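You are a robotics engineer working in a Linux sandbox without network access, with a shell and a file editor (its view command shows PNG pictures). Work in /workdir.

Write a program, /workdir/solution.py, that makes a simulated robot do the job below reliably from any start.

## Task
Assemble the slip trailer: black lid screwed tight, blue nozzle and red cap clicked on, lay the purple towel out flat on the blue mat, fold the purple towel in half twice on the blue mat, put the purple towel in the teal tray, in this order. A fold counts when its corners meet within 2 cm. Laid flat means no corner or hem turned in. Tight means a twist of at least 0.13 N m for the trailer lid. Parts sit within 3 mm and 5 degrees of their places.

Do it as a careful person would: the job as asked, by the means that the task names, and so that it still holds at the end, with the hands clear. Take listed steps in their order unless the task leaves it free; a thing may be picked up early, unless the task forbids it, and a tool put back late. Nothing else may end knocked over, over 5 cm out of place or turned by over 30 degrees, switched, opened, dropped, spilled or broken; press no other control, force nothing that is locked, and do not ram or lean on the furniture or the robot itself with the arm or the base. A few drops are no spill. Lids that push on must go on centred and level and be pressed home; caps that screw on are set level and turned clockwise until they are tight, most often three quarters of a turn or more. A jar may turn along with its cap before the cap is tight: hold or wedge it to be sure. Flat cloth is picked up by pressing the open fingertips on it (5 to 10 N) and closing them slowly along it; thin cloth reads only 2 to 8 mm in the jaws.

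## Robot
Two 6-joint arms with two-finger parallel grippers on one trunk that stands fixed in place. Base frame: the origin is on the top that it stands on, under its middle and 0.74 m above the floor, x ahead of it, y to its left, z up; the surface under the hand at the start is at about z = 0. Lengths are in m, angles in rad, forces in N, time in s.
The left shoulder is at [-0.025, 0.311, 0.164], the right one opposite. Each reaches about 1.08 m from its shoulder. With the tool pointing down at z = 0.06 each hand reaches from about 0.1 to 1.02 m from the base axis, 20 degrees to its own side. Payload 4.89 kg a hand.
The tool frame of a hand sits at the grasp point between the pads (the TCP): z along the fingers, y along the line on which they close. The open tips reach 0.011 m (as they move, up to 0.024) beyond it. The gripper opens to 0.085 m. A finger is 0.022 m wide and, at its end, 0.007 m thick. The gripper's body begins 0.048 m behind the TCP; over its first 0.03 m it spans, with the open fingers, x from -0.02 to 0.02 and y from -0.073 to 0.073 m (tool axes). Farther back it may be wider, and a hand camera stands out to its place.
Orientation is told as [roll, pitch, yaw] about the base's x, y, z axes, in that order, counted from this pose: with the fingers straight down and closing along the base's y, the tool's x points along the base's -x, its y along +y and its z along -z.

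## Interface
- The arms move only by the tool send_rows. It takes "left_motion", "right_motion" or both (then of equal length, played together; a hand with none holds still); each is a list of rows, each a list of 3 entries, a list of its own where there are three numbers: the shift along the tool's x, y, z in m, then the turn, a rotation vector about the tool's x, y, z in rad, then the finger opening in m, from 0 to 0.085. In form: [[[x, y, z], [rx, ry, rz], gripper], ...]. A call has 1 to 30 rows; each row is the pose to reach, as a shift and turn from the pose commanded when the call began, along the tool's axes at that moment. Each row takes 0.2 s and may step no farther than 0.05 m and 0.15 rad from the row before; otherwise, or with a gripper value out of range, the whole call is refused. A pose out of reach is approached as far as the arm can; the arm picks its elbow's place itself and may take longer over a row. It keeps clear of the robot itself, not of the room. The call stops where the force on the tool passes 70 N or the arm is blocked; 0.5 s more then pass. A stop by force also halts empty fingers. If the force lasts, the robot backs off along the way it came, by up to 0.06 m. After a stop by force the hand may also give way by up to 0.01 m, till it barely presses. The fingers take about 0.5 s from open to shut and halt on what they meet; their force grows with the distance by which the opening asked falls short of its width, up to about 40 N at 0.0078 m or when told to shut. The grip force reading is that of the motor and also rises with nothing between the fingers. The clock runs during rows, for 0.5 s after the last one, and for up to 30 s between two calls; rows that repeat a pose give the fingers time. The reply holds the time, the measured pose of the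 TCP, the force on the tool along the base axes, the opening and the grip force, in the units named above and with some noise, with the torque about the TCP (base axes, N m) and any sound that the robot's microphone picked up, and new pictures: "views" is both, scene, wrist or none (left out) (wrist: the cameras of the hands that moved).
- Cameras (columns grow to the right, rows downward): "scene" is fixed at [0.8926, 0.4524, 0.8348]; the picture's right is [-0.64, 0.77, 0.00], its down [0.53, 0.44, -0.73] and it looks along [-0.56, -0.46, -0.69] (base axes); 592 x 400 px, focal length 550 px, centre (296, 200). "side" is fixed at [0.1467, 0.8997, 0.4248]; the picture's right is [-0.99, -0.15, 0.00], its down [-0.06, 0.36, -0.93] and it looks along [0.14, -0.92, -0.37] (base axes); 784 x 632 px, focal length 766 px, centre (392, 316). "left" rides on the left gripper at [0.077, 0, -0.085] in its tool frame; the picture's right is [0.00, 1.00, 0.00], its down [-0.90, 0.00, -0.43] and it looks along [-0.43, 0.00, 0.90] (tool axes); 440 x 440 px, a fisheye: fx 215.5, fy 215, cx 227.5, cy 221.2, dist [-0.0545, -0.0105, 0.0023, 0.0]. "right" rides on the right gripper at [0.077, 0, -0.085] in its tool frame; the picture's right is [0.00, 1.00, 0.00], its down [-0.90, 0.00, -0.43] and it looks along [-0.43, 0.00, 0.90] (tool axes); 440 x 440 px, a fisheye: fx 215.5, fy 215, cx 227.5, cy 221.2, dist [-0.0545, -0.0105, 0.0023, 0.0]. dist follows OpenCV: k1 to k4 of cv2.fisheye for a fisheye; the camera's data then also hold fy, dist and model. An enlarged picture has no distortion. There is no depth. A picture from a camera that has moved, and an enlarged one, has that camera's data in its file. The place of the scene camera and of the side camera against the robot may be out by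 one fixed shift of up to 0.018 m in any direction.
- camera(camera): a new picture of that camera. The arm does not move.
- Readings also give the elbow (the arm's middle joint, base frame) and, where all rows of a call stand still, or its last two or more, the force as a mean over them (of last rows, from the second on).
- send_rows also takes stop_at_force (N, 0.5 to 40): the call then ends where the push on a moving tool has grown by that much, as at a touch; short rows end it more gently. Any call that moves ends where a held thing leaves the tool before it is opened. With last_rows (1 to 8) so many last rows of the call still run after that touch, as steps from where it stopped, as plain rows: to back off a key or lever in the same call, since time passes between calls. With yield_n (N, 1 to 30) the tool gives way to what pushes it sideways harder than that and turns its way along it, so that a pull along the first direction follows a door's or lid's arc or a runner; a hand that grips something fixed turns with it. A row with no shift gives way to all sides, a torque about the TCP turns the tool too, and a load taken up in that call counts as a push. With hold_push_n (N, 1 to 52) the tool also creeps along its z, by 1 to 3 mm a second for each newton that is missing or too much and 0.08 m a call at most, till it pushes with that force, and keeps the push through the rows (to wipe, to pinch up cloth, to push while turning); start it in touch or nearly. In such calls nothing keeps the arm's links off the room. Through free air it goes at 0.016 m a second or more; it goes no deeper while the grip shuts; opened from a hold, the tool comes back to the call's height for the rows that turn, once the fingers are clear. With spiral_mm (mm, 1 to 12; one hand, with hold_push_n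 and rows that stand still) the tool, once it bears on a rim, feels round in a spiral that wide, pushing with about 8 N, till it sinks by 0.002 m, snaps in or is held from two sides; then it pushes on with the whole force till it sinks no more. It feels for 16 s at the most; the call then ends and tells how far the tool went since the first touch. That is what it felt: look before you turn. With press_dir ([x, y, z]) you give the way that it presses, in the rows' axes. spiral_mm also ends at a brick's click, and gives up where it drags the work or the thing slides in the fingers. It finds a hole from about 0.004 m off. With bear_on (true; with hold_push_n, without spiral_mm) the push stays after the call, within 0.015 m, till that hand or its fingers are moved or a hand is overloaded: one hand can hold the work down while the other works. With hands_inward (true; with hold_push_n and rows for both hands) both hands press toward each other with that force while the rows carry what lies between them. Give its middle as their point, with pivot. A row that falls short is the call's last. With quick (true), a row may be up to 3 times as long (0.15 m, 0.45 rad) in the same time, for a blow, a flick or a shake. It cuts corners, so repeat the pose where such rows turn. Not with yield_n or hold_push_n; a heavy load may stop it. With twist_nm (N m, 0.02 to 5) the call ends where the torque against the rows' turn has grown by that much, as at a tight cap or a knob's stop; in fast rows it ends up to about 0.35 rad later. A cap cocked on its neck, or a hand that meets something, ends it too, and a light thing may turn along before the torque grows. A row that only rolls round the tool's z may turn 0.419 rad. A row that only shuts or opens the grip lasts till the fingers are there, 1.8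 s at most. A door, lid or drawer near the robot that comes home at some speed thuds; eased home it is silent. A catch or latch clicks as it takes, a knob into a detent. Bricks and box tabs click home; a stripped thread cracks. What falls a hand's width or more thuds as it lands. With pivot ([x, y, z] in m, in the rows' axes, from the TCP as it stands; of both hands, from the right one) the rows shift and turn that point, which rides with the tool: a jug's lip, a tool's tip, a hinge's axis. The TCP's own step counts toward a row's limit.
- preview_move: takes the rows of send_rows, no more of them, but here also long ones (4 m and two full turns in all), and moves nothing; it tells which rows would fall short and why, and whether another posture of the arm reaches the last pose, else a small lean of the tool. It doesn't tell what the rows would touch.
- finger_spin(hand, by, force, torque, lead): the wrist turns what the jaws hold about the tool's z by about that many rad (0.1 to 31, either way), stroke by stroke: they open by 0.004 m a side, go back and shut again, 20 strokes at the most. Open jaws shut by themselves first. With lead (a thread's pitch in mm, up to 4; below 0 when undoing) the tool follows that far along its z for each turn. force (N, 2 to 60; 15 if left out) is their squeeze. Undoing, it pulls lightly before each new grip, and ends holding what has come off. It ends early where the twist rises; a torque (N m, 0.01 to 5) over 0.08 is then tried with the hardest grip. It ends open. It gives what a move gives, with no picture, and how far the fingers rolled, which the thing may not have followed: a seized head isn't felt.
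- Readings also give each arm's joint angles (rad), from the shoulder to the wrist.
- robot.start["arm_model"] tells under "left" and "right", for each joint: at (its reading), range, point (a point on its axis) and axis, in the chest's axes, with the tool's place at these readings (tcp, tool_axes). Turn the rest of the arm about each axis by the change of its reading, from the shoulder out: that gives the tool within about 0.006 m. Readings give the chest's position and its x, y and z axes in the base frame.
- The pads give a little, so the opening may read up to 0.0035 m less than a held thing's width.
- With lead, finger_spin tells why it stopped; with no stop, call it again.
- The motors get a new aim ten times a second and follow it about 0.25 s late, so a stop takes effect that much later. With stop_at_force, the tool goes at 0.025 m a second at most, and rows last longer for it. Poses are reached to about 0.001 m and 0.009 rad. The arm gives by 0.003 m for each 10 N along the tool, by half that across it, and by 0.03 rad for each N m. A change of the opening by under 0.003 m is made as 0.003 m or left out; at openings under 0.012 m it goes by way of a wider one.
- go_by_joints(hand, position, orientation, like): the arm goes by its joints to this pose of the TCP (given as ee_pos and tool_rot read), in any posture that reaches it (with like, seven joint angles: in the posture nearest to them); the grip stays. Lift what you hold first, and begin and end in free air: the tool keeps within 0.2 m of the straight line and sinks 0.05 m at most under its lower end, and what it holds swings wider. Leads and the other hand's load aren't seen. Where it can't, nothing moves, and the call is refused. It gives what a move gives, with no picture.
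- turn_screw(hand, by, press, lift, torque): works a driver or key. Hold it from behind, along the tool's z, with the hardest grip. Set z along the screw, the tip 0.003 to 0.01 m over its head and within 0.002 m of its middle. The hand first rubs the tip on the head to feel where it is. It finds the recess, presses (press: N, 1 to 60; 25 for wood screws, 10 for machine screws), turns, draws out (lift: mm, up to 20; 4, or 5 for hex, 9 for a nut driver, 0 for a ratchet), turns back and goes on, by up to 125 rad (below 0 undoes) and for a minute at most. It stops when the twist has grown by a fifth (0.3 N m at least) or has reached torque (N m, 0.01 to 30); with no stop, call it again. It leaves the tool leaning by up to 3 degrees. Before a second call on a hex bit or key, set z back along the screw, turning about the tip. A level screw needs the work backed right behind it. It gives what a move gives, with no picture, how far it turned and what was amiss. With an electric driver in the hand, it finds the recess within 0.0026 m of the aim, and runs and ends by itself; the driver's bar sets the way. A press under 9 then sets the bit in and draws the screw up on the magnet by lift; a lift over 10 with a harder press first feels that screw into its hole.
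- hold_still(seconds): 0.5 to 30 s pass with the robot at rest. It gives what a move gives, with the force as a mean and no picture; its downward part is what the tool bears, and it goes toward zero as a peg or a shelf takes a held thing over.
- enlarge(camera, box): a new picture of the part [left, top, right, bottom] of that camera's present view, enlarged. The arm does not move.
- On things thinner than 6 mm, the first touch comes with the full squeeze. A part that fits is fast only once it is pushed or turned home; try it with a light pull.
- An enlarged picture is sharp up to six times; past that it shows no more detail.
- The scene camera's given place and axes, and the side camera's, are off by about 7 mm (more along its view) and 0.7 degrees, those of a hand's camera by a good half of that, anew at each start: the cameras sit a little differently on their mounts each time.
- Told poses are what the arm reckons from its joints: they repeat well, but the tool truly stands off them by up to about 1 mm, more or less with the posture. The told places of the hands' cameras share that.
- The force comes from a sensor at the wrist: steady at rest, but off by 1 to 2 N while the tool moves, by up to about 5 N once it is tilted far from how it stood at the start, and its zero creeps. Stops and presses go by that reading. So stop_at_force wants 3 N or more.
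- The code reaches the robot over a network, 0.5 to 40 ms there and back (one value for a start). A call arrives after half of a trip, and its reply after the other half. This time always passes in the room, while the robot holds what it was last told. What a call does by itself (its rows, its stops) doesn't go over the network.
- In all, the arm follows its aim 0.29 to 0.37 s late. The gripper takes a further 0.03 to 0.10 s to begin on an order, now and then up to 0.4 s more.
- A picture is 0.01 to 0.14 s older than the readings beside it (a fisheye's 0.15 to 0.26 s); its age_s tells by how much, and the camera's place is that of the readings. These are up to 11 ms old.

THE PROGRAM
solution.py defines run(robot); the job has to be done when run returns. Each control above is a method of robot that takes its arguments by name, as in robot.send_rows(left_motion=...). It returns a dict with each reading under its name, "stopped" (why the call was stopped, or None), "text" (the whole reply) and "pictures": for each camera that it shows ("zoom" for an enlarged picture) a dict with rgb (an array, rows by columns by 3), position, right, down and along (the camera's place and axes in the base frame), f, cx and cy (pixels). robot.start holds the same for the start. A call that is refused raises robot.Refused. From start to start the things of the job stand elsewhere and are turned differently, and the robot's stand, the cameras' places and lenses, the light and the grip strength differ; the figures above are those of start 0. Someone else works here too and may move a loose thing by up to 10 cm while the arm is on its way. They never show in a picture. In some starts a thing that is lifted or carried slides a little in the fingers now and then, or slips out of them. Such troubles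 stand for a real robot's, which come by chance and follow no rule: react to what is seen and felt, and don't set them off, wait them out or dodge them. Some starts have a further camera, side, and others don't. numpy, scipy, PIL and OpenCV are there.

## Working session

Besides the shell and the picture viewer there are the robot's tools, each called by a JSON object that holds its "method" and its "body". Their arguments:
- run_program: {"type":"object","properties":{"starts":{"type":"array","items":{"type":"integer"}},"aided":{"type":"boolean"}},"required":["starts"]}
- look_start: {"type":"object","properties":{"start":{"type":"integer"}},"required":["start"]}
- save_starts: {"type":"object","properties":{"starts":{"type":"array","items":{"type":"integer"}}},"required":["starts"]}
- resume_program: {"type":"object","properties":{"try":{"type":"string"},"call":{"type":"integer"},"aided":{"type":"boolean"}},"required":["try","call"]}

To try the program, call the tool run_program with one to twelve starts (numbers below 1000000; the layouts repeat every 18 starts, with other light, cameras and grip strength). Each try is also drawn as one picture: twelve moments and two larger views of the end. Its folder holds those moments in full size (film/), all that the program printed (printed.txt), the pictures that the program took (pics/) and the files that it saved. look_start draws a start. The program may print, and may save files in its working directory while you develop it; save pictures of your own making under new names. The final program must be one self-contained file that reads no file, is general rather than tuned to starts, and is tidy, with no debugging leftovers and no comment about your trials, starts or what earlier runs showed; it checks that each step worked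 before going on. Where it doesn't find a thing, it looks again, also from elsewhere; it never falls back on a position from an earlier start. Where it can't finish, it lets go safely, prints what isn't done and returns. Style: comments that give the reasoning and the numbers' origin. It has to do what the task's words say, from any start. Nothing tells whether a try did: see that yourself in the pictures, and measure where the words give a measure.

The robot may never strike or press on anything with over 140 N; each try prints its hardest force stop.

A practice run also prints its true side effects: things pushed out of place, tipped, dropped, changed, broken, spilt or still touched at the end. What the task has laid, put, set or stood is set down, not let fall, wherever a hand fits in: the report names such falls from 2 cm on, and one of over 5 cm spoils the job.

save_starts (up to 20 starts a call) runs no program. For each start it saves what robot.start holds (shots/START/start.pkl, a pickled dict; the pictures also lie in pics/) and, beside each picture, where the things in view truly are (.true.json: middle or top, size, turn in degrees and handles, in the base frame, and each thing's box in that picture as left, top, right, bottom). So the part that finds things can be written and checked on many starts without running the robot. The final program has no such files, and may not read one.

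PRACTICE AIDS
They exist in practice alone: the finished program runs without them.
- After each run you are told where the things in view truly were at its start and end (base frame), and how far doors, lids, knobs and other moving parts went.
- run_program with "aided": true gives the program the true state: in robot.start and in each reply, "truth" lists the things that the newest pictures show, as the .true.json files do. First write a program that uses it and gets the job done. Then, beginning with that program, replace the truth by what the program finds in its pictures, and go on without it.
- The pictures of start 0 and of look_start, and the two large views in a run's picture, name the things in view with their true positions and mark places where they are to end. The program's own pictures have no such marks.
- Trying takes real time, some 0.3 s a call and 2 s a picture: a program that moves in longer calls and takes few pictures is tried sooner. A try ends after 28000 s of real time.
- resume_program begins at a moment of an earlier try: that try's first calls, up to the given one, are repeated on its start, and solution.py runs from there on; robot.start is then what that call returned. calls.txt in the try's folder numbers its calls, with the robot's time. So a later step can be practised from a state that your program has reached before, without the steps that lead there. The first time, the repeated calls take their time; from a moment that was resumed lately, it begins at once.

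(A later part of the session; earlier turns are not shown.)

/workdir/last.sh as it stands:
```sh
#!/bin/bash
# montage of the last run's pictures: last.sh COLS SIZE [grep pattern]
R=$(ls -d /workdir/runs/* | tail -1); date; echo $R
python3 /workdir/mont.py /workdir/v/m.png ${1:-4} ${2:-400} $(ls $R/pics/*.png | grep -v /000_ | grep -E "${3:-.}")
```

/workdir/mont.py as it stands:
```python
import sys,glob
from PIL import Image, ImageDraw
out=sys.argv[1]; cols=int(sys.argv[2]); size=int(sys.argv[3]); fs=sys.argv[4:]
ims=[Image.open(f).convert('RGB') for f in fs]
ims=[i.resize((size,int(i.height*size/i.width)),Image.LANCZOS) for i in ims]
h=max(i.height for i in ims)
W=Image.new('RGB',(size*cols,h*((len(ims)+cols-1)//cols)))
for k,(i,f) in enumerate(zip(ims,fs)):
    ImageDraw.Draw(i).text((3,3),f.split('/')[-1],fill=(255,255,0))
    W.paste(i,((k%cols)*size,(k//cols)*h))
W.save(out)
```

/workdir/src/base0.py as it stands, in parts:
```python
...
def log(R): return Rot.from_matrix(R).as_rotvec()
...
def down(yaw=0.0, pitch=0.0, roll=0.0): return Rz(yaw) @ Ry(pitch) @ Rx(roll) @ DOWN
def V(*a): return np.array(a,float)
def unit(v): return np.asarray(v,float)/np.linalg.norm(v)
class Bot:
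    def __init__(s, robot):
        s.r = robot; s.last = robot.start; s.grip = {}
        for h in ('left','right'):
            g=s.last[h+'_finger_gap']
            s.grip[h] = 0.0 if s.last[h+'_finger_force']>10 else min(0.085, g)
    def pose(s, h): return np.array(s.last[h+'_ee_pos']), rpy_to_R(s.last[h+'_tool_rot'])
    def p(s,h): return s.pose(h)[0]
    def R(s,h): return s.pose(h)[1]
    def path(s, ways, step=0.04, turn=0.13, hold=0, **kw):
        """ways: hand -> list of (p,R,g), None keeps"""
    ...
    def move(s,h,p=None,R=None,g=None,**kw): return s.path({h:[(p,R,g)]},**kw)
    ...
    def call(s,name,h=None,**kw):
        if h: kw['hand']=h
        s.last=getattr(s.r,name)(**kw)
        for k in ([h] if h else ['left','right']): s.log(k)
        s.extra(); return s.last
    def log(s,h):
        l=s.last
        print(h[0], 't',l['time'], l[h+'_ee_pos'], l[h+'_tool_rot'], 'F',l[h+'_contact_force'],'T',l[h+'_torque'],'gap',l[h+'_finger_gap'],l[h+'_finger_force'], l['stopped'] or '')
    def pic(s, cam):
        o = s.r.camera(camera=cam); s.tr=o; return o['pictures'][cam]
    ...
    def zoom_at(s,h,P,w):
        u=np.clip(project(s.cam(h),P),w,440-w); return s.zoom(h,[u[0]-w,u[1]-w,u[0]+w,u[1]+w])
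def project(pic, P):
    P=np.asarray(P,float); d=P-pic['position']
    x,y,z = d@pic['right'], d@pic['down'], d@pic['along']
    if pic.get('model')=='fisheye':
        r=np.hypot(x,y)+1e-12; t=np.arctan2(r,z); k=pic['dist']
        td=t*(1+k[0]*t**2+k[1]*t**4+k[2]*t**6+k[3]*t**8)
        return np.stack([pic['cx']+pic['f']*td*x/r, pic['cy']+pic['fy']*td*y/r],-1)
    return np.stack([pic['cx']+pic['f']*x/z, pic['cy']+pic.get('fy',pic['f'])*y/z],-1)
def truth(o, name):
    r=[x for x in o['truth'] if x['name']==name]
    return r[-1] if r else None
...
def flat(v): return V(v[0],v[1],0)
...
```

{"method": "resume_program", "body": {"try": "004_start2", "call": 31, "aided": true}}

```text
start 2: the program ran to its end; ended at 85 s after 20 calls; force stops 0; side effects: none; picture: runs/005_start2/film.png
truly, at the start (base frame, m): slip trailer bottle middle [0.579, -0.176, 0.042], turned -90.0 degrees; trailer lid middle [0.358, -0.207, 0.013], turned -66.0 degrees; trailer nozzle middle [0.222, -0.265, 0.007], turned 170.0 degrees; nozzle cap middle [0.487, -0.168, 0.008], turned 136.0 degrees; purple towel middle [0.3, 0.172, 0.021], its own corners [[0.219, 0.154, 0.003], [0.323, 0.248, 0.004], [0.432, 0.155, 0.003], [0.239, 0.074, 0.003]], 29% lying open; blue mat top [0.42, 0.125, 0.0], turned -90.0 degrees; teal tray top [0.451, -0.405, 0.004], turned -76.0 degrees; teal tray middle [0.451, -0.405, 0.02], turned 14.0 degrees
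truly, at the end (base frame, m): slip trailer bottle middle [0.579, -0.176, 0.042], turned -90.0 degrees; trailer lid middle [0.358, -0.207, 0.013], turned -66.0 degrees; trailer nozzle middle [0.222, -0.265, 0.007], turned 170.0 degrees; nozzle cap middle [0.487, -0.168, 0.008], turned 136.0 degrees; purple towel middle [0.416, -0.004, 0.011], its own corners [[0.439, -0.075, 0.003], [0.451, 0.096, 0.003], [0.455, 0.098, 0.01], [0.615, -0.043, 0.005]], 45% lying open; blue mat top [0.42, 0.125, 0.0], turned -90.0 degrees; teal tray top [0.451, -0.405, 0.004], turned -76.0 degrees; teal tray middle [0.451, -0.405, 0.02], turned 14.0 degrees
topped in row 2 (right hand): the force on the tool changed by as much as was asked; the commanded pose now lies on the row's line, as far along as the tool got
   >> ["stopped in row 2 (right hand): the force on the tool changed by as much as was asked; the commanded pose now lies on the row's line, as far along as the tool got"]
r t 65.1 [0.4261, 0.0393, 0.0284] [0.002, -0.002, -1.042] F [2.3, 1.6, 6.1] T [0.11, 0.16, -0.01] gap 0.0028 40.2 
   >> []
l t 68.2 [0.2411, 0.3321, 0.3398] [0.0, 0.002, -1.04] F [0.1, -0.1, -0.3] T [0.03, 0.0, -0.02] gap 0.0 32.0 
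r t 68.2 [0.3969, 0.0386, 0.3373] [-0.002, -0.002, -1.042] F [0.2, -0.3, -1.1] T [0.03, 0.04, 0.0] gap 0.0028 39.3 
l t 70.0 [0.3305, 0.2911, 0.3303] [0.0, -0.004, -1.571] F [0.0, -0.3, -0.1] T [0.03, -0.01, 0.01] gap 0.0 33.0 
r t 70.0 [0.3294, -0.0411, 0.3295] [0.001, 0.004, -1.571] F [0.4, -0.5, -0.1] T [0.08, 0.09, 0.05] gap 0.0025 39.1 
TOWEL {'own_corners': [[0.424, -0.063, 0.113], [0.451, 0.096, 0.003], [0.455, 0.098, 0.01], [0.346, -0.055, 0.297]], 'lies_open': 0.28, 'top_z': 0.319}
l t 71.8 [0.3307, 0.2911, 0.27] [-0.002, -0.004, -1.569] F [0.0, -0.3, 0.6] T [0.04, 0.0, 0.0] gap 0.0 32.5 
r t 71.8 [0.3297, -0.0407, 0.2706] [0.001, 0.004, -1.569] F [0.3, -0.5, 0.3] T [0.08, 0.06, 0.08] gap 0.0025 40.1 
l t 76.0 [0.6007, 0.2916, 0.0358] [-0.002, -0.004, -1.571] F [-0.3, -0.2, 0.5] T [0.02, -0.05, 0.01] gap 0.0 32.0 
r t 76.0 [0.5991, -0.0416, 0.0351] [0.0, 0.004, -1.569] F [-0.5, -0.5, 0.5] T [0.09, 0.02, 0.05] gap 0.0025 39.7 
TOWEL {'own_corners': [[0.439, -0.075, 0.003], [0.451, 0.096, 0.003], [0.455, 0.098, 0.01], [0.613, -0.059, 0.005]], 'lies_open': 0.44, 'top_z': 0.037}
l t 77.3 [0.6007, 0.2916, 0.0358] [0.0, -0.004, -1.571] F [-0.5, -0.2, 0.5] T [0.02, -0.09, 0.0] gap 0.04 0.0 
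r t 77.3 [0.5991, -0.0416, 0.035] [0.0, 0.004, -1.569] F [0.1, -0.5, -0.2] T [0.08, 0.0, -0.02] gap 0.0403 0.1 
l t 78.7 [0.6006, 0.2917, 0.186] [0.0, -0.004, -1.569] F [0.0, -0.2, 0.2] T [0.03, 0.0, -0.02] gap 0.04 0.2 
r t 78.7 [0.5991, -0.0416, 0.1851] [0.001, 0.004, -1.569] F [0.0, -0.2, -0.8] T [0.01, -0.01, -0.01] gap 0.0403 0.0 
r t 81.9 [0.4189, -0.2993, 0.2998] [0.004, -0.001, -0.002] F [0.2, -0.2, 0.1] T [0.03, 0.03, -0.01] gap 0.0403 0.0 
l t 85.1 [0.4198, 0.1244, 0.3797] [0.003, -0.004, -0.002] F [-0.2, 0.0, 0.2] T [0.01, -0.01, -0.01] gap 0.0849 0.0 
TOWEL {'own_corners': [[0.439, -0.075, 0.003], [0.451, 0.096, 0.003], [0.455, 0.098, 0.01], [0.615, -0.043, 0.005]], 'lies_open': 0.45, 'top_z': 0.036}
```

```bash
cd /workdir; ./last.sh 4 420
```

```text
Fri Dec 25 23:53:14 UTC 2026
/workdir/runs/005_start2
```

View /workdir/v/m.png

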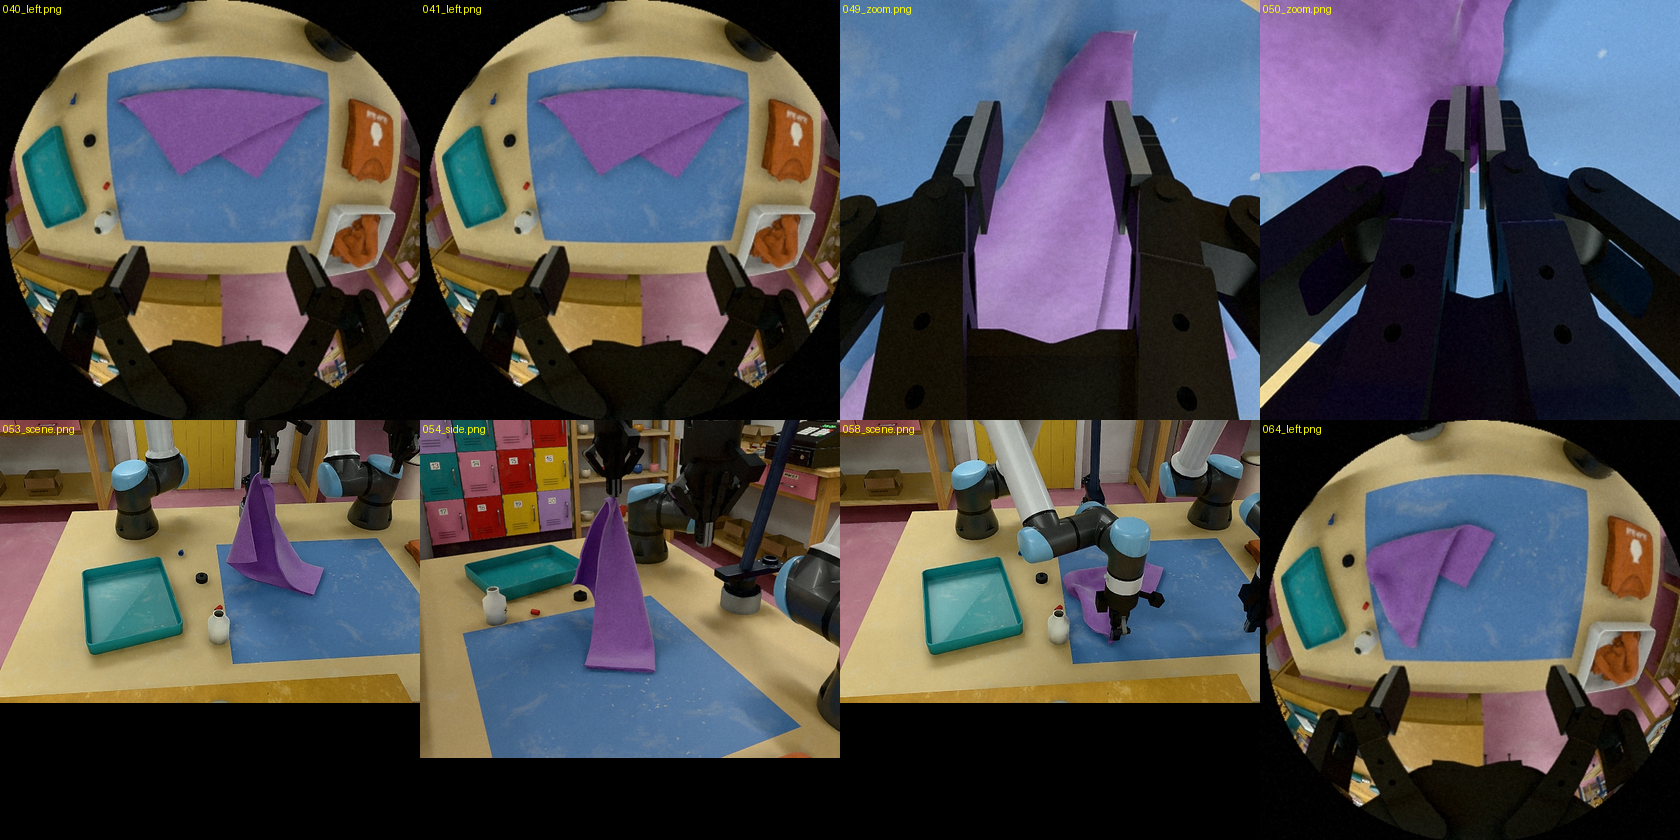

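```bash
cd /workdir; head -12 runs/005_start2/printed.txt | cut -c1-260
```

```text
TOWEL {'own_corners': [[0.27, -0.115, 0.007], [0.478, 0.217, 0.003], [0.273, 0.374, 0.018], [0.469, 0.039, 0.012]], 'lies_open': 0.58, 'top_z': 0.028}
l t 60.0 [0.2717, 0.3321, 0.0513] [-0.002, 0.002, -1.04] F [-0.1, 0.1, 0.4] T [-0.02, -0.01, 0.01] gap 0.0363 0.0 
r t 60.0 [0.4387, 0.0467, 0.0355] [-0.004, 0.0, -1.04] F [0.8, -0.3, 0.0] T [0.03, 0.1, 0.01] gap 0.0363 0.0 
   >> ["left hand out of reach, approached as far as the arm can: row 15 (row 15: the arm would meet the robot's body; short by 0.016 m and 0.0 rad)"]
l t 60.8 [0.2717, 0.332, 0.0513] [0.0, 0.002, -1.04] F [0.1, 0.0, 0.6] T [0.0, 0.01, 0.01] gap 0.0363 0.1 
   >> ["left hand out of reach, approached as far as the arm can: row 1 (row 1: the arm would meet the robot's body; short by 0.008 m and 0.0 rad)"]
l t 61.6 [0.2715, 0.3321, 0.0503] [0.0, 0.002, -1.04] F [0.1, 0.1, 0.7] T [-0.02, 0.01, 0.01] gap 0.0363 0.0 
   >> ["left hand out of reach, approached as far as the arm can: row 1 (row 1: the arm would meet the robot's body; short by 0.0 m and 0.0 rad)"]
r t 62.9 [0.4387, 0.0464, 0.0274] [-0.005, 0.0, -1.04] F [-0.1, -0.4, 2.5] T [-0.03, 0.05, 0.0] gap 0.0363 0.9 stopped in row 2 (right hand): the force on the tool changed by as much as was asked; the commanded pose now lies on the row's line, as far along as 
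   >> ["stopped in row 2 (right hand): the force on the tool changed by as much as was asked; the commanded pose now lies on the row's line, as far along as the tool got"]
r t 65.1 [0.4261, 0.0393, 0.0284] [0.002, -0.002, -1.042] F [2.3, 1.6, 6.1] T [0.11, 0.16, -0.01] gap 0.0028 40.2 
   >> []
```

```bash
cd /workdir; cat > topmap.py <<'EOF'
import sys,pickle,json; sys.path.insert(0,'src')
from base0 import *
from PIL import Image
def load(f):
    p=json.load(open(f.replace('.png','.json'))); p={k:(np.array(v) if isinstance(v,list) else v) for k,v in p.items()}; p['rgb']=np.array(Image.open(f).convert('RGB')); return p
def rect(pic,z=0.0,x=(-0.15,0.95),y=(-0.75,0.8),res=0.002,grid=True):
    X,Y=np.meshgrid(np.arange(x[0],x[1],res),np.arange(y[0],y[1],res),indexing='ij')
    P=np.stack([X,Y,X*0+z],-1); u=project(pic,P).astype(np.float32)
    im=cv2.remap(pic['rgb'],u[...,0],u[...,1],cv2.INTER_LINEAR)
    if grid:
        for v in np.arange(-1,1,0.1):
            r=int(round((v-x[0])/res)); c=int(round((v-y[0])/res))
            if 0<=r<im.shape[0]: im[r,::3]=0; cv2.putText(im,'%.1f'%v,(2,r),0,0.4,(255,0,0))
            if 0<=c<im.shape[1]: im[::3,c]=0; cv2.putText(im,'%.1f'%v,(c,12),0,0.4,(255,0,0))
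    return im
if __name__=='__main__':
    a=rect(load('runs/004_start2/pics/038_left.png')); b=rect(load('shots/16/pics/000_scene.png'))
    c=rect(load('shots/15/pics/000_left.png')); d=rect(load('shots/10/pics/000_left.png'))
    Image.fromarray(np.vstack([np.hstack([a,b]),np.hstack([c,d])])).save('v/m.png')
EOF
python3 topmap.py
```

```text
(no output)
```

View /workdir/v/m.png

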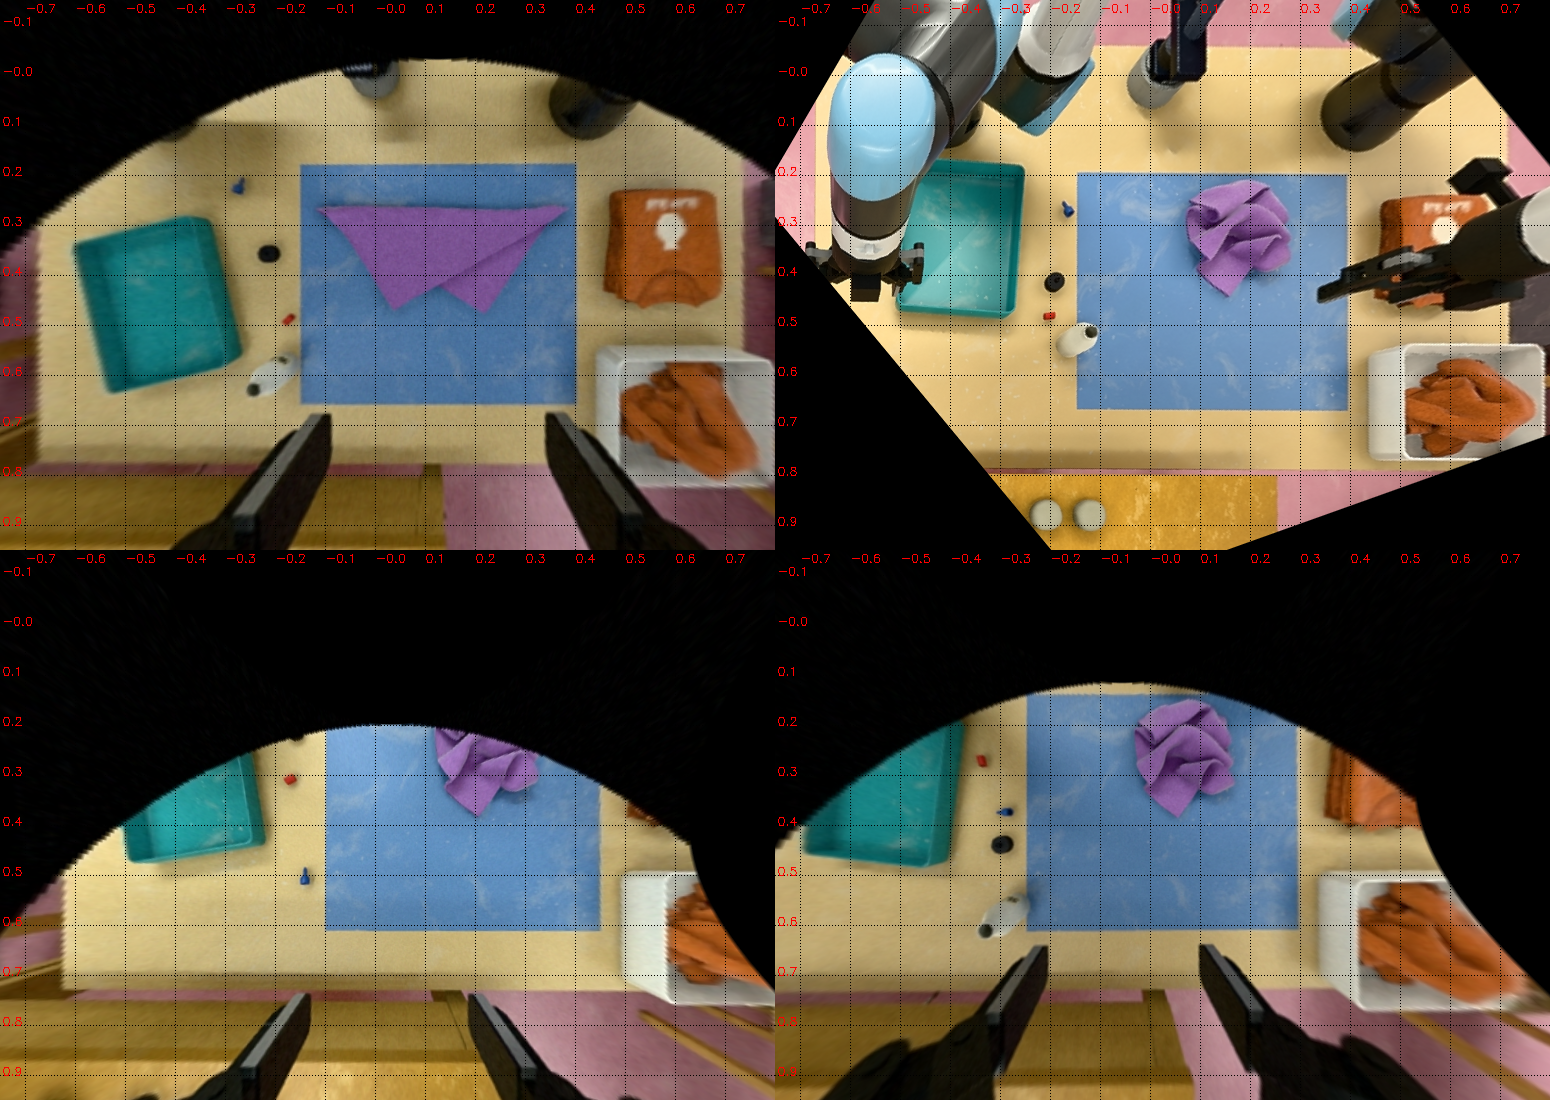

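```bash
cd /workdir
cat > exp/e5.py <<'EOF'
def pv(b,h,poses):
    p0,R0=b.pose(h)
    rows=[[(R0.T@(p-p0)).tolist(), log(R0.T@R).tolist(), 0.04] for p,R in poses]
    o=b.r.preview_move(**{h+'_motion':rows})
    t=o['text']
    if 'fall short' not in t: return '.',t
    m=re.search(r'\(row (\d+): ([^;]*);',t)
    return (m.group(1)+m.group(2).replace('the arm would meet ','').replace("the robot's ",'')[:4] if m else t),t
def run(robot):
    b=Bot(robot); seen=set()
    b.path({'left':[(V(0.4,0.35,0.25),down(),0.04)],'right':[(V(0.4,-0.35,0.25),down(),0.04)]})
    print(b.last['text'])
    t0=time.time()
    for h,sg in (('right',-1),('left',1)):
        for r in (0.16,0.2,0.22,0.24,0.26,0.28):
            a=-sg*0.8; P=V(0.06+r*np.cos(a),sg*0.42+r*np.sin(a),0.025); out=[]
            for y in np.radians([-135,-90,-45,0,45,90,135,170]):
                k,t=pv(b,h,[(b.p(h),down(y/2)),(P+V(0,0,0.2),down(y)),(P,down(y))]); out.append(k)
                if k not in seen: seen.add(k); print(t)
            print(h,r,out)
    for h,sg in (('right',-1),('left',1)):
        for P in ((0.114,-0.266),(0.155,-0.22),(0.166,-0.289),(0.16,-0.069),(0.119,-0.085),(0.268,-0.334),(0.625,-0.283)):
            P=V(*P,0.025); out=[]
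            b.move('right',V(0.4,-0.35,0.25) if h=='right' else V(0.45,-0.6,0.3))
            for y in np.radians([-135,-90,-45,0,45,90,135,170]):
                k,t=pv(b,h,[(V(0.35,0,0.25),down(y/2)),(P+V(0,0,0.2),down(y)),(P,down(y))]); out.append(k)
                if k not in seen: seen.add(k); print(t)
            print(h,P,out)
    print(time.time()-t0)
EOF
sed -i 's/^    def log(s,h):/    def log(s,h):\n        if QUIET: return/; s/^class Bot:/QUIET=False\nclass Bot:/' src/base0.py
(cat src/base0.py exp/e5.py; echo "QUIET=True") > solution.py
```

```text
(no output)
```

{"method": "run_program", "body": {"starts": [2]}}

```text
start 2: the program ran to its end; ended at 16 s after 223 calls; force stops 0; side effects: none; picture: runs/006_start2/film.png
truly, at the start (base frame, m): slip trailer bottle middle [0.579, -0.176, 0.042], turned -90.0 degrees; trailer lid middle [0.358, -0.207, 0.013], turned -66.0 degrees; trailer nozzle middle [0.222, -0.265, 0.007], turned 170.0 degrees; nozzle cap middle [0.487, -0.168, 0.008], turned 136.0 degrees; purple towel middle [0.3, 0.172, 0.021], its own corners [[0.219, 0.154, 0.003], [0.323, 0.248, 0.004], [0.432, 0.155, 0.003], [0.239, 0.074, 0.003]], 29% lying open; blue mat top [0.42, 0.125, 0.0], turned -90.0 degrees; teal tray top [0.451, -0.405, 0.004], turned -76.0 degrees; teal tray middle [0.451, -0.405, 0.02], turned 14.0 degrees
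truly, at the end (base frame, m): slip trailer bottle middle [0.579, -0.176, 0.042], turned -90.0 degrees; trailer lid middle [0.358, -0.207, 0.013], turned -66.0 degrees; trailer nozzle middle [0.222, -0.265, 0.007], turned 170.0 degrees; nozzle cap middle [0.487, -0.168, 0.008], turned 136.0 degrees; purple towel middle [0.3, 0.172, 0.021], its own corners [[0.219, 0.154, 0.003], [0.323, 0.248, 0.004], [0.432, 0.155, 0.003], [0.239, 0.074, 0.003]], 29% lying open; blue mat top [0.42, 0.125, 0.0], turned -90.0 degrees; teal tray top [0.451, -0.405, 0.004], turned -76.0 degrees; folded orange t-shirt middle [0.351, 0.55, 0.031], turned -89.0 degrees; folded orange t-shirt middle [0.35, 0.542, 0.01], turned -91.0 degrees; teal tray middle [0.451, -0.405, 0.02], turned 14.0 degrees; orange t-shirt middle [0.655, 0.575, 0.036], its own corners (two of the hem, then the upper outer ends) [[0.585, 0.573, 0.006], [0.647, 0.574, 0.006], [0.685, 0.479, 0.005], [0.598, 0.655, 0.009]], the middle of its top edge [0.74, 0.577, 0.007], 19% lying open; shirt basket middle [0.65, 0.57, 0.03], turned -90.0 degrees
y', '3body', '3body', '3body', '3body', '3body', '3body', '3body']
right 0.22 ['3body', '3body', '3body', '3body', '3body', '3body', '3body', '3body']
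right 0.24 ['3body', '3body', '3body', '3body', '3body', '3body', '3body', '3body']
every row is in reach
right 0.26 ['.', '.', '.', '.', '.', '.', '.', '.']
right 0.28 ['.', '.', '.', '.', '.', '.', '.', '.']
left 0.16 ['2body', '2body', '2body', '2body', '2body', '2body', '2body', '2body']
left 0.2 ['3body', '3body', '3body', '3body', '3body', '3body', '3body', '3body']
left 0.22 ['3body', '3body', '3body', '3body', '3body', '3body', '3body', '2join']
left 0.24 ['3body', '3body', '3body', '3body', '3body', '3body', '3body', '2join']
left 0.26 ['.', '.', '.', '.', '.', '.', '.', '2join']
left 0.28 ['.', '.', '.', '.', '.', '.', '.', '2join']
right [ 0.114 -0.266  0.025] ['2body', '2body', '2body', '3body', '2body', '2body', '2body', '3body']
right [ 0.155 -0.22   0.025] ['3body', '3body', '3body', '3body', '3body', '3body', '3body', '3body']
right [ 0.166 -0.289  0.025] ['3body', '2body', '3body', '3body', '2body', '2body', '3body', '3body']
right [ 0.16  -0.069  0.025] ['2join', '.', '.', '.', '.', '.', '.', '.']
right [ 0.119 -0.085  0.025] ['2join', '.', '.', '.', '.', '.', '.', '.']
right [ 0.268 -0.334  0.025] ['3body', '3body', '3body', '3body', '3body', '3body', '3body', '2join']
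right [ 0.625 -0.283  0.025] ['.', '.', '.', '.', '.', '.', '.', '.']
left hand would fall short: row 2, 3 (row 2: the arm would meet the other arm; short by 0.131 m and 0.436 rad; no clear posture reaches the last pose from here)
left [ 0.114 -0.266  0.025] ['2the ', '2the ', '2the ', '2the ', '2the ', '2the ', '2the ', '2join']
left [ 0.155 -0.22   0.025] ['2the ', '2the ', '2the ', '2the ', '2the ', '2the ', '2join', '2join']
left [ 0.166 -0.289  0.025] ['2the ', '2the ', '2the ', '2the ', '2the ', '2the ', '2join', '2join']
left [ 0.16  -0.069  0.025] ['.', '.', '.', '.', '.', '.', '2join', '2join']
left [ 0.119 -0.085  0.025] ['.', '.', '.', '.', '.', '.', '2join', '2join']
left hand would fall short: row 3 (row 3: the arm would meet the other arm; short by 0.196 m and 0.0 rad; no clear posture reaches the last pose from here; it does with the tool turned by [0.192, 0.192, 0.0] rad about the base axes)
left [ 0.268 -0.334  0.025] ['3the ', '2the ', '3the ', '2the ', '3the ', '2the ', '2join', '2join']
left [ 0.625 -0.283  0.025] ['2join', '2join', '2join', '2join', '2join', '2join', '2join', '2join']
41.141340017318726
```

```bash
cd /workdir; R=$(ls -d runs/* | tail -1); grep -v "^left_\|^right_\|chest" $R/printed.txt | head -24| cut -c1-300
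```

```text
time: 2.9
left joints allow a turn about the tool's z of: [2.793, -3.142]
right joints allow a turn about the tool's z of: [3.142, -2.793]
right hand would fall short: row 2, 3 (row 2: the arm would meet the robot's body; short by 0.021 m and 0.105 rad; no clear posture reaches the last pose from here; it does with the tool turned by [-0.367, -0.367, 0.0] rad about the base axes)
right hand would fall short: row 2, 3 (row 2: joint 6 at its end (1 is at the shoulder); short by 0.014 m and 0.087 rad; no clear posture reaches the last pose from here; it does with the tool turned by [-0.262, 0.052, 0.0] rad about the base axes)
right 0.16 ['2body', '2body', '2body', '2body', '2body', '2body', '2body', '2join']
right hand would fall short: row 3 (row 3: the arm would meet the robot's body; short by 0.046 m and 0.0 rad; another posture of the arm reaches the last pose)
right 0.2 ['3body', '3body', '3body', '3body', '3body', '3body', '3body', '3body']
right 0.22 ['3body', '3body', '3body', '3body', '3body', '3body', '3body', '3body']
right 0.24 ['3body', '3body', '3body', '3body', '3body', '3body', '3body', '3body']
every row is in reach
right 0.26 ['.', '.', '.', '.', '.', '.', '.', '.']
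right 0.28 ['.', '.', '.', '.', '.', '.', '.', '.']
left 0.16 ['2body', '2body', '2body', '2body', '2body', '2body', '2body', '2body']
left 0.2 ['3body', '3body', '3body', '3body', '3body', '3body', '3body', '3body']
left 0.22 ['3body', '3body', '3body', '3body', '3body', '3body', '3body', '2join']
left 0.24 ['3body', '3body', '3body', '3body', '3body', '3body', '3body', '2join']
left 0.26 ['.', '.', '.', '.', '.', '.', '.', '2join']
left 0.28 ['.', '.', '.', '.', '.', '.', '.', '2join']
right [ 0.114 -0.266  0.025] ['2body', '2body', '2body', '3body', '2body', '2body', '2body', '3body']
right [ 0.155 -0.22   0.025] ['3body', '3body', '3body', '3body', '3body', '3body', '3body', '3body']
right [ 0.166 -0.289  0.025] ['3body', '2body', '3body', '3body', '2body', '2body', '3body', '3body']
right [ 0.16  -0.069  0.025] ['2join', '.', '.', '.', '.', '.', '.', '.']
right [ 0.119 -0.085  0.025] ['2join', '.', '.', '.', '.', '.', '.', '.']
```

```bash
cd /workdir
cat >> src/base0.py <<'EOF'
def tip(g): return 0.011+math.sqrt(0.0575**2-(g/2-0.0055)**2)-0.044
def twist(b,h,a,g,n=None,hold=0,**kw):
    n=n or max(1,math.ceil(abs(a)/0.1))
    return b.call('send_rows',**{h+'_motion':[[[0,0,0],[0,0,a*min(k,n)/n],g] for k in range(1,n+1+hold)]},**kw)
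EOF
cat > exp/e6.py <<'EOF'
def run(robot):
    b=Bot(robot); h='right'
    L=flat(truth(robot.start,'trailer lid')['centre']); B=flat(truth(robot.start,'slip trailer bottle')['centre'])
    ol=b.log; b.log=lambda k: ol(k) if k=='right' else None
    b.move('left',V(0.45,0.3,0.3))
    b.path({h:[(L+V(0,0,0.2),down(1.5),0.055),(L+V(0,0,0.03),None,None)]})
    b.move(h,L+V(0,0,0.01),down(1.5),stop_at_force=3,step=0.004); print('tip',tip(0.055))
    b.move(h,L+V(0,0,tip(0.033)+0.003),down(1.5))
    b.move(h,g=0.0,hold=2)
    b.path({h:[(L+V(0,0,0.13),None,None),(B+V(0,0,0.13),down(3.1),None)]})
    b.move(h,B+V(0,0,0.116),down(3.1))
    b.move('left',B+V(-0.02,0.17,0.12),down(-np.pi/2,-0.6)); b.zoom_at('left',B+V(0,0,0.08),50)
    b.move(h,B+V(0,0,0.085),down(3.1),stop_at_force=4,step=0.003); b.zoom_at('left',B+V(0,0,0.08),50)
    b.move(h,b.p(h)+V(0,0,-0.001),down(3.1))
    for k in range(11):
        twist(b,h,0.5,0.0,hold=2,hold_push_n=15,twist_nm=0.25)
        if k%3==0: b.zoom_at('left',B+V(0,0,0.08),50)
        if b.last['stopped']: break
    b.call('hold_still',seconds=0.5)
    b.zoom_at('left',B+V(0,0,0.08),50)
    print([t for t in b.tr['truth'] if 'trailer' in t['name']])
EOF
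cat src/base0.py exp/e6.py > solution.py
```

```text
(no output)
```

{"method": "run_program", "body": {"starts": [2], "aided": true}}

```text
start 2: the program ran to its end; ended at 44 s after 29 calls; force stops 0; side effects: trailer lid is still touched; picture: runs/007_start2/film.png
truly, at the start (base frame, m): slip trailer bottle middle [0.579, -0.176, 0.042], turned -90.0 degrees; trailer lid middle [0.358, -0.207, 0.013], turned -66.0 degrees; trailer nozzle middle [0.222, -0.265, 0.007], turned 170.0 degrees; nozzle cap middle [0.487, -0.168, 0.008], turned 136.0 degrees; purple towel middle [0.3, 0.172, 0.021], its own corners [[0.219, 0.154, 0.003], [0.323, 0.248, 0.004], [0.432, 0.155, 0.003], [0.239, 0.074, 0.003]], 29% lying open; blue mat top [0.42, 0.125, 0.0], turned -90.0 degrees; teal tray top [0.451, -0.405, 0.004], turned -76.0 degrees; teal tray middle [0.451, -0.405, 0.02], turned 14.0 degrees
truly, at the end (base frame, m): slip trailer bottle middle [0.581, -0.175, 0.042], turned -95.0 degrees; trailer lid middle [0.58, -0.175, 0.085], turned 70.0 degrees; trailer nozzle middle [0.222, -0.265, 0.007], turned 170.0 degrees; nozzle cap middle [0.487, -0.168, 0.008], turned 136.0 degrees; purple towel middle [0.3, 0.172, 0.021], its own corners [[0.219, 0.154, 0.003], [0.323, 0.248, 0.004], [0.432, 0.155, 0.003], [0.239, 0.074, 0.003]], 29% lying open; blue mat top [0.42, 0.125, 0.0], turned -90.0 degrees; teal tray top [0.451, -0.405, 0.004], turned -76.0 degrees; teal tray middle [0.451, -0.405, 0.02], turned 14.0 degrees; clay pat middle [0.86, -0.2, 0.134], turned -79.0 degrees; clay pat middle [0.86, -0.275, 0.134], turned -79.0 degrees
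19.6 [0.5795, -0.1756, 0.1106] [-0.002, -0.005, 3.102] F [0.2, -0.1, 1.0] T [0.01, 0.0, 0.0] gap 0.0344 39.8 stopped in row 4 (right hand): the force on the tool changed by as much as was asked; the commanded pose now lies on the row's line, as far along as the tool got
   >> ["stopped in row 4 (right hand): the force on the tool changed by as much as was asked; the commanded pose now lies on the row's line, as far along as the tool got"]
r t 20.5 [0.5793, -0.1757, 0.1105] [0.0, 0.003, 3.102] F [0.6, -0.3, 3.0] T [0.04, 0.17, -0.02] gap 0.0344 40.1 
r t 22.9 [0.5795, -0.1759, 0.1012] [0.005, 0.002, 2.601] F [-3.5, -1.1, 14.9] T [0.01, 0.15, 0.04] gap 0.0344 39.6 
   >> []
r t 24.9 [0.5794, -0.1758, 0.1009] [-0.002, 0.007, 2.1] F [-1.4, -1.2, 15.8] T [-0.01, 0.23, 0.02] gap 0.0344 40.4 
   >> []
r t 26.9 [0.5796, -0.1756, 0.1007] [-0.004, 0.005, 1.599] F [-0.9, -1.7, 16.0] T [0.09, 0.27, 0.02] gap 0.0344 40.0 
   >> []
r t 28.9 [0.58, -0.1754, 0.1004] [-0.005, 0.003, 1.098] F [-1.4, -1.2, 16.0] T [0.0, 0.2, 0.0] gap 0.0344 39.9 
   >> []
r t 30.9 [0.5802, -0.1754, 0.1001] [-0.004, 0.0, 0.593] F [-1.1, -0.7, 16.0] T [-0.03, 0.23, -0.01] gap 0.0344 39.1 
   >> []
r t 33.0 [0.5803, -0.1758, 0.0999] [0.002, -0.004, 0.099] F [-0.8, 0.4, 13.4] T [-0.04, 0.17, 0.03] gap 0.0344 39.7 
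   >> []
r t 35.0 [0.5803, -0.1759, 0.0998] [0.003, -0.002, -0.405] F [-1.5, 0.6, 15.7] T [-0.05, 0.15, 0.01] gap 0.0344 40.4 
   >> []
r t 37.0 [0.5803, -0.1757, 0.0996] [0.003, -0.003, -0.902] F [-0.5, 0.3, 13.2] T [0.0, 0.27, -0.01] gap 0.0344 39.8 
   >> []
r t 39.0 [0.5805, -0.1756, 0.0994] [0.004, -0.002, -1.403] F [-1.0, -0.5, 15.5] T [-0.09, 0.18, 0.02] gap 0.0344 39.6 
   >> []
r t 41.0 [0.5808, -0.1756, 0.099] [0.003, 0.0, -1.904] F [0.6, -0.1, 12.6] T [0.09, 0.14, 0.0] gap 0.0344 39.7 
   >> []
r t 43.0 [0.5805, -0.1753, 0.0987] [0.007, 0.003, -2.4] F [0.8, -0.6, 15.4] T [-0.09, 0.15, 0.01] gap 0.0344 39.3 
   >> []
r t 44.1 [0.5804, -0.1753, 0.0987] [0.007, 0.003, -2.4] F [0.8, -0.6, 15.3] T [-0.07, 0.17, 0.0] gap 0.0344 39.6 
   >> []
[{'name': 'slip trailer bottle', 'centre': [0.581, -0.175, 0.042], 'size': [0.052, 0.052, 0.084], 'yaw': -95.0, 'tilt': 0, 'foot_top_z': [0.0, 0.084]}, {'name': 'trailer lid', 'centre': [0.58, -0.175, 0.085], 'size': [0.035, 0.035, 0.025], 'yaw': 70.0, 'tilt': 0, 'foot_top_z': [0.072, 0.098]}, {'name': 'trailer nozzle', 'centre': [0.222, -0.265, 0.007], 'size': [0.018, 0.018, 0.034], 'yaw': 170.0, 'tilt': 107, 'foot_top_z': [-0.007, 0.021]}]
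```

```bash
cd /workdir; ./last.sh 4 350; R=$(ls -d runs/* | tail -1); grep -v ">> \[\]" $R/printed.txt | head -14| cut -c1-200
```

```text
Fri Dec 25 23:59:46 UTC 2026
/workdir/runs/007_start2
r t 6.7 [0.3572, -0.207, 0.0303] [0.002, 0.005, 1.501] F [-0.2, 0.0, 0.5] T [-0.02, -0.03, 0.01] gap 0.0552 0.0 
r t 8.2 [0.3579, -0.207, 0.02] [0.0, -0.005, 1.499] F [0.0, 0.0, 1.4] T [0.04, -0.01, 0.0] gap 0.0552 0.0 stopped in row 5 (right hand): the force on the tool changed by as much as was asked; the comm
   >> ["stopped in row 5 (right hand): the force on the tool changed by as much as was asked; the commanded pose now lies on the row's line, as far along as the tool got"]
tip 0.020124852940972937
r t 9.0 [0.358, -0.2066, 0.0263] [0.0, 0.003, 1.499] F [0.2, -0.5, -0.1] T [0.07, 0.04, -0.02] gap 0.0552 0.1 
r t 10.4 [0.3581, -0.2066, 0.0262] [0.0, 0.003, 1.499] F [0.4, -0.4, 0.3] T [0.07, 0.06, -0.02] gap 0.0344 39.8 
r t 14.2 [0.5788, -0.1762, 0.1302] [-0.002, 0.005, 3.102] F [-0.2, 0.0, -0.7] T [-0.04, -0.02, 0.02] gap 0.0344 40.2 
r t 15.0 [0.579, -0.1756, 0.1164] [-0.001, -0.005, 3.103] F [0.3, 0.1, 0.4] T [-0.03, 0.01, 0.01] gap 0.0344 39.8 
r t 19.6 [0.5795, -0.1756, 0.1106] [-0.002, -0.005, 3.102] F [0.2, -0.1, 1.0] T [0.01, 0.0, 0.0] gap 0.0344 39.8 stopped in row 4 (right hand): the force on the tool changed by as much as was asked; t
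   >> ["stopped in row 4 (right hand): the force on the tool changed by as much as was asked; the commanded pose now lies on the row's line, as far along as the tool got"]
r t 20.5 [0.5793, -0.1757, 0.1105] [0.0, 0.003, 3.102] F [0.6, -0.3, 3.0] T [0.04, 0.17, -0.02] gap 0.0344 40.1 
r t 22.9 [0.5795, -0.1759, 0.1012] [0.005, 0.002, 2.601] F [-3.5, -1.1, 14.9] T [0.01, 0.15, 0.04] gap 0.0344 39.6 
r t 24.9 [0.5794, -0.1758, 0.1009] [-0.002, 0.007, 2.1] F [-1.4, -1.2, 15.8] T [-0.01, 0.23, 0.02] gap 0.0344 40.4 
r t 26.9 [0.5796, -0.1756, 0.1007] [-0.004, 0.005, 1.599] F [-0.9, -1.7, 16.0] T [0.09, 0.27, 0.02] gap 0.0344 40.0 
```

View /workdir/v/m.png

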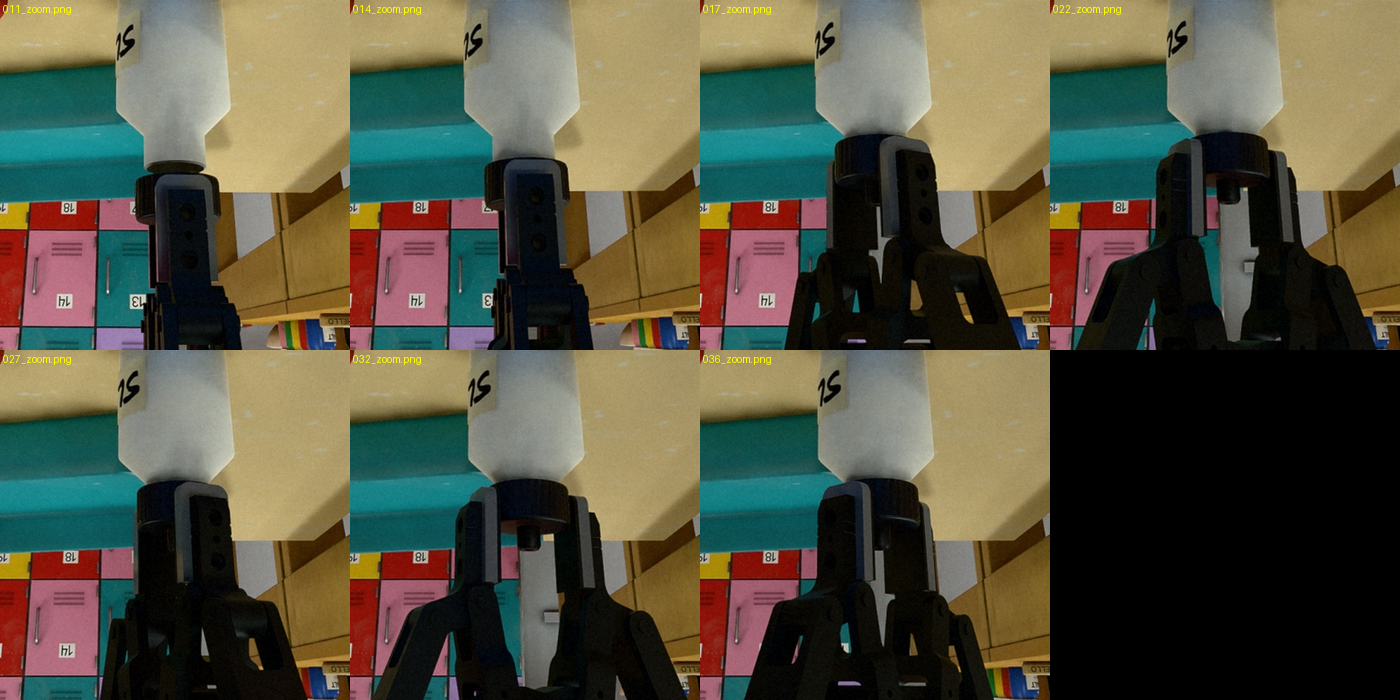

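```bash
cd /workdir; sed -i "s/^        print('   >>',\[l for l in \(.*\)\])$/        x=[l[:150] for l in \1]\n        if x: print('   >>',x)/; s/l\['stopped'\] or '')/'STOP' if l['stopped'] else '')/" src/base0.py; grep -n -A3 "def extra" src/base0.py
cat > exp/e7.py <<'EOF'
def tt(b,cam='scene'):
    b.pic(cam); print([(t['name'][-6:],t['centre'],t['yaw'],t['tilt']) for t in b.tr['truth'] if 'trailer' in t['name'] or 'nozzle' in t['name']])
def run(robot):
    b=Bot(robot); h='right'
    ol=b.log; b.log=lambda k: ol(k) if k=='right' else None
    p=b.p(h)
    b.move(h,p+V(0,0,0.003),g=0.0)
    b.move(h,g=0.046,hold=1)
    b.path({h:[(p,down(0.3),None),(p,down(3.0),None)]})
    b.move(h,g=0.0,hold=1)
    n=0
    for k in range(18):
        twist(b,h,0.3,0.0,n=6,hold=3,hold_push_n=25,twist_nm=0.2)
        if abs(b.last['right_torque'][2])>0.08 or b.last['stopped']:
            tt(b); n+=1
        if n>=4: break
EOF
cat src/base0.py exp/e7.py > solution.py
```

```text
51:    def extra(s):
52-        x=[l[:150] for l in s.last['text'].split('\n') if not re.match(r'(left_|right_|chest|time|left joints|right joints)',l)]
53-        if x: print('   >>',x)
54-    def move(s,h,p=None,R=None,g=None,**kw): return s.path({h:[(p,R,g)]},**kw)
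```

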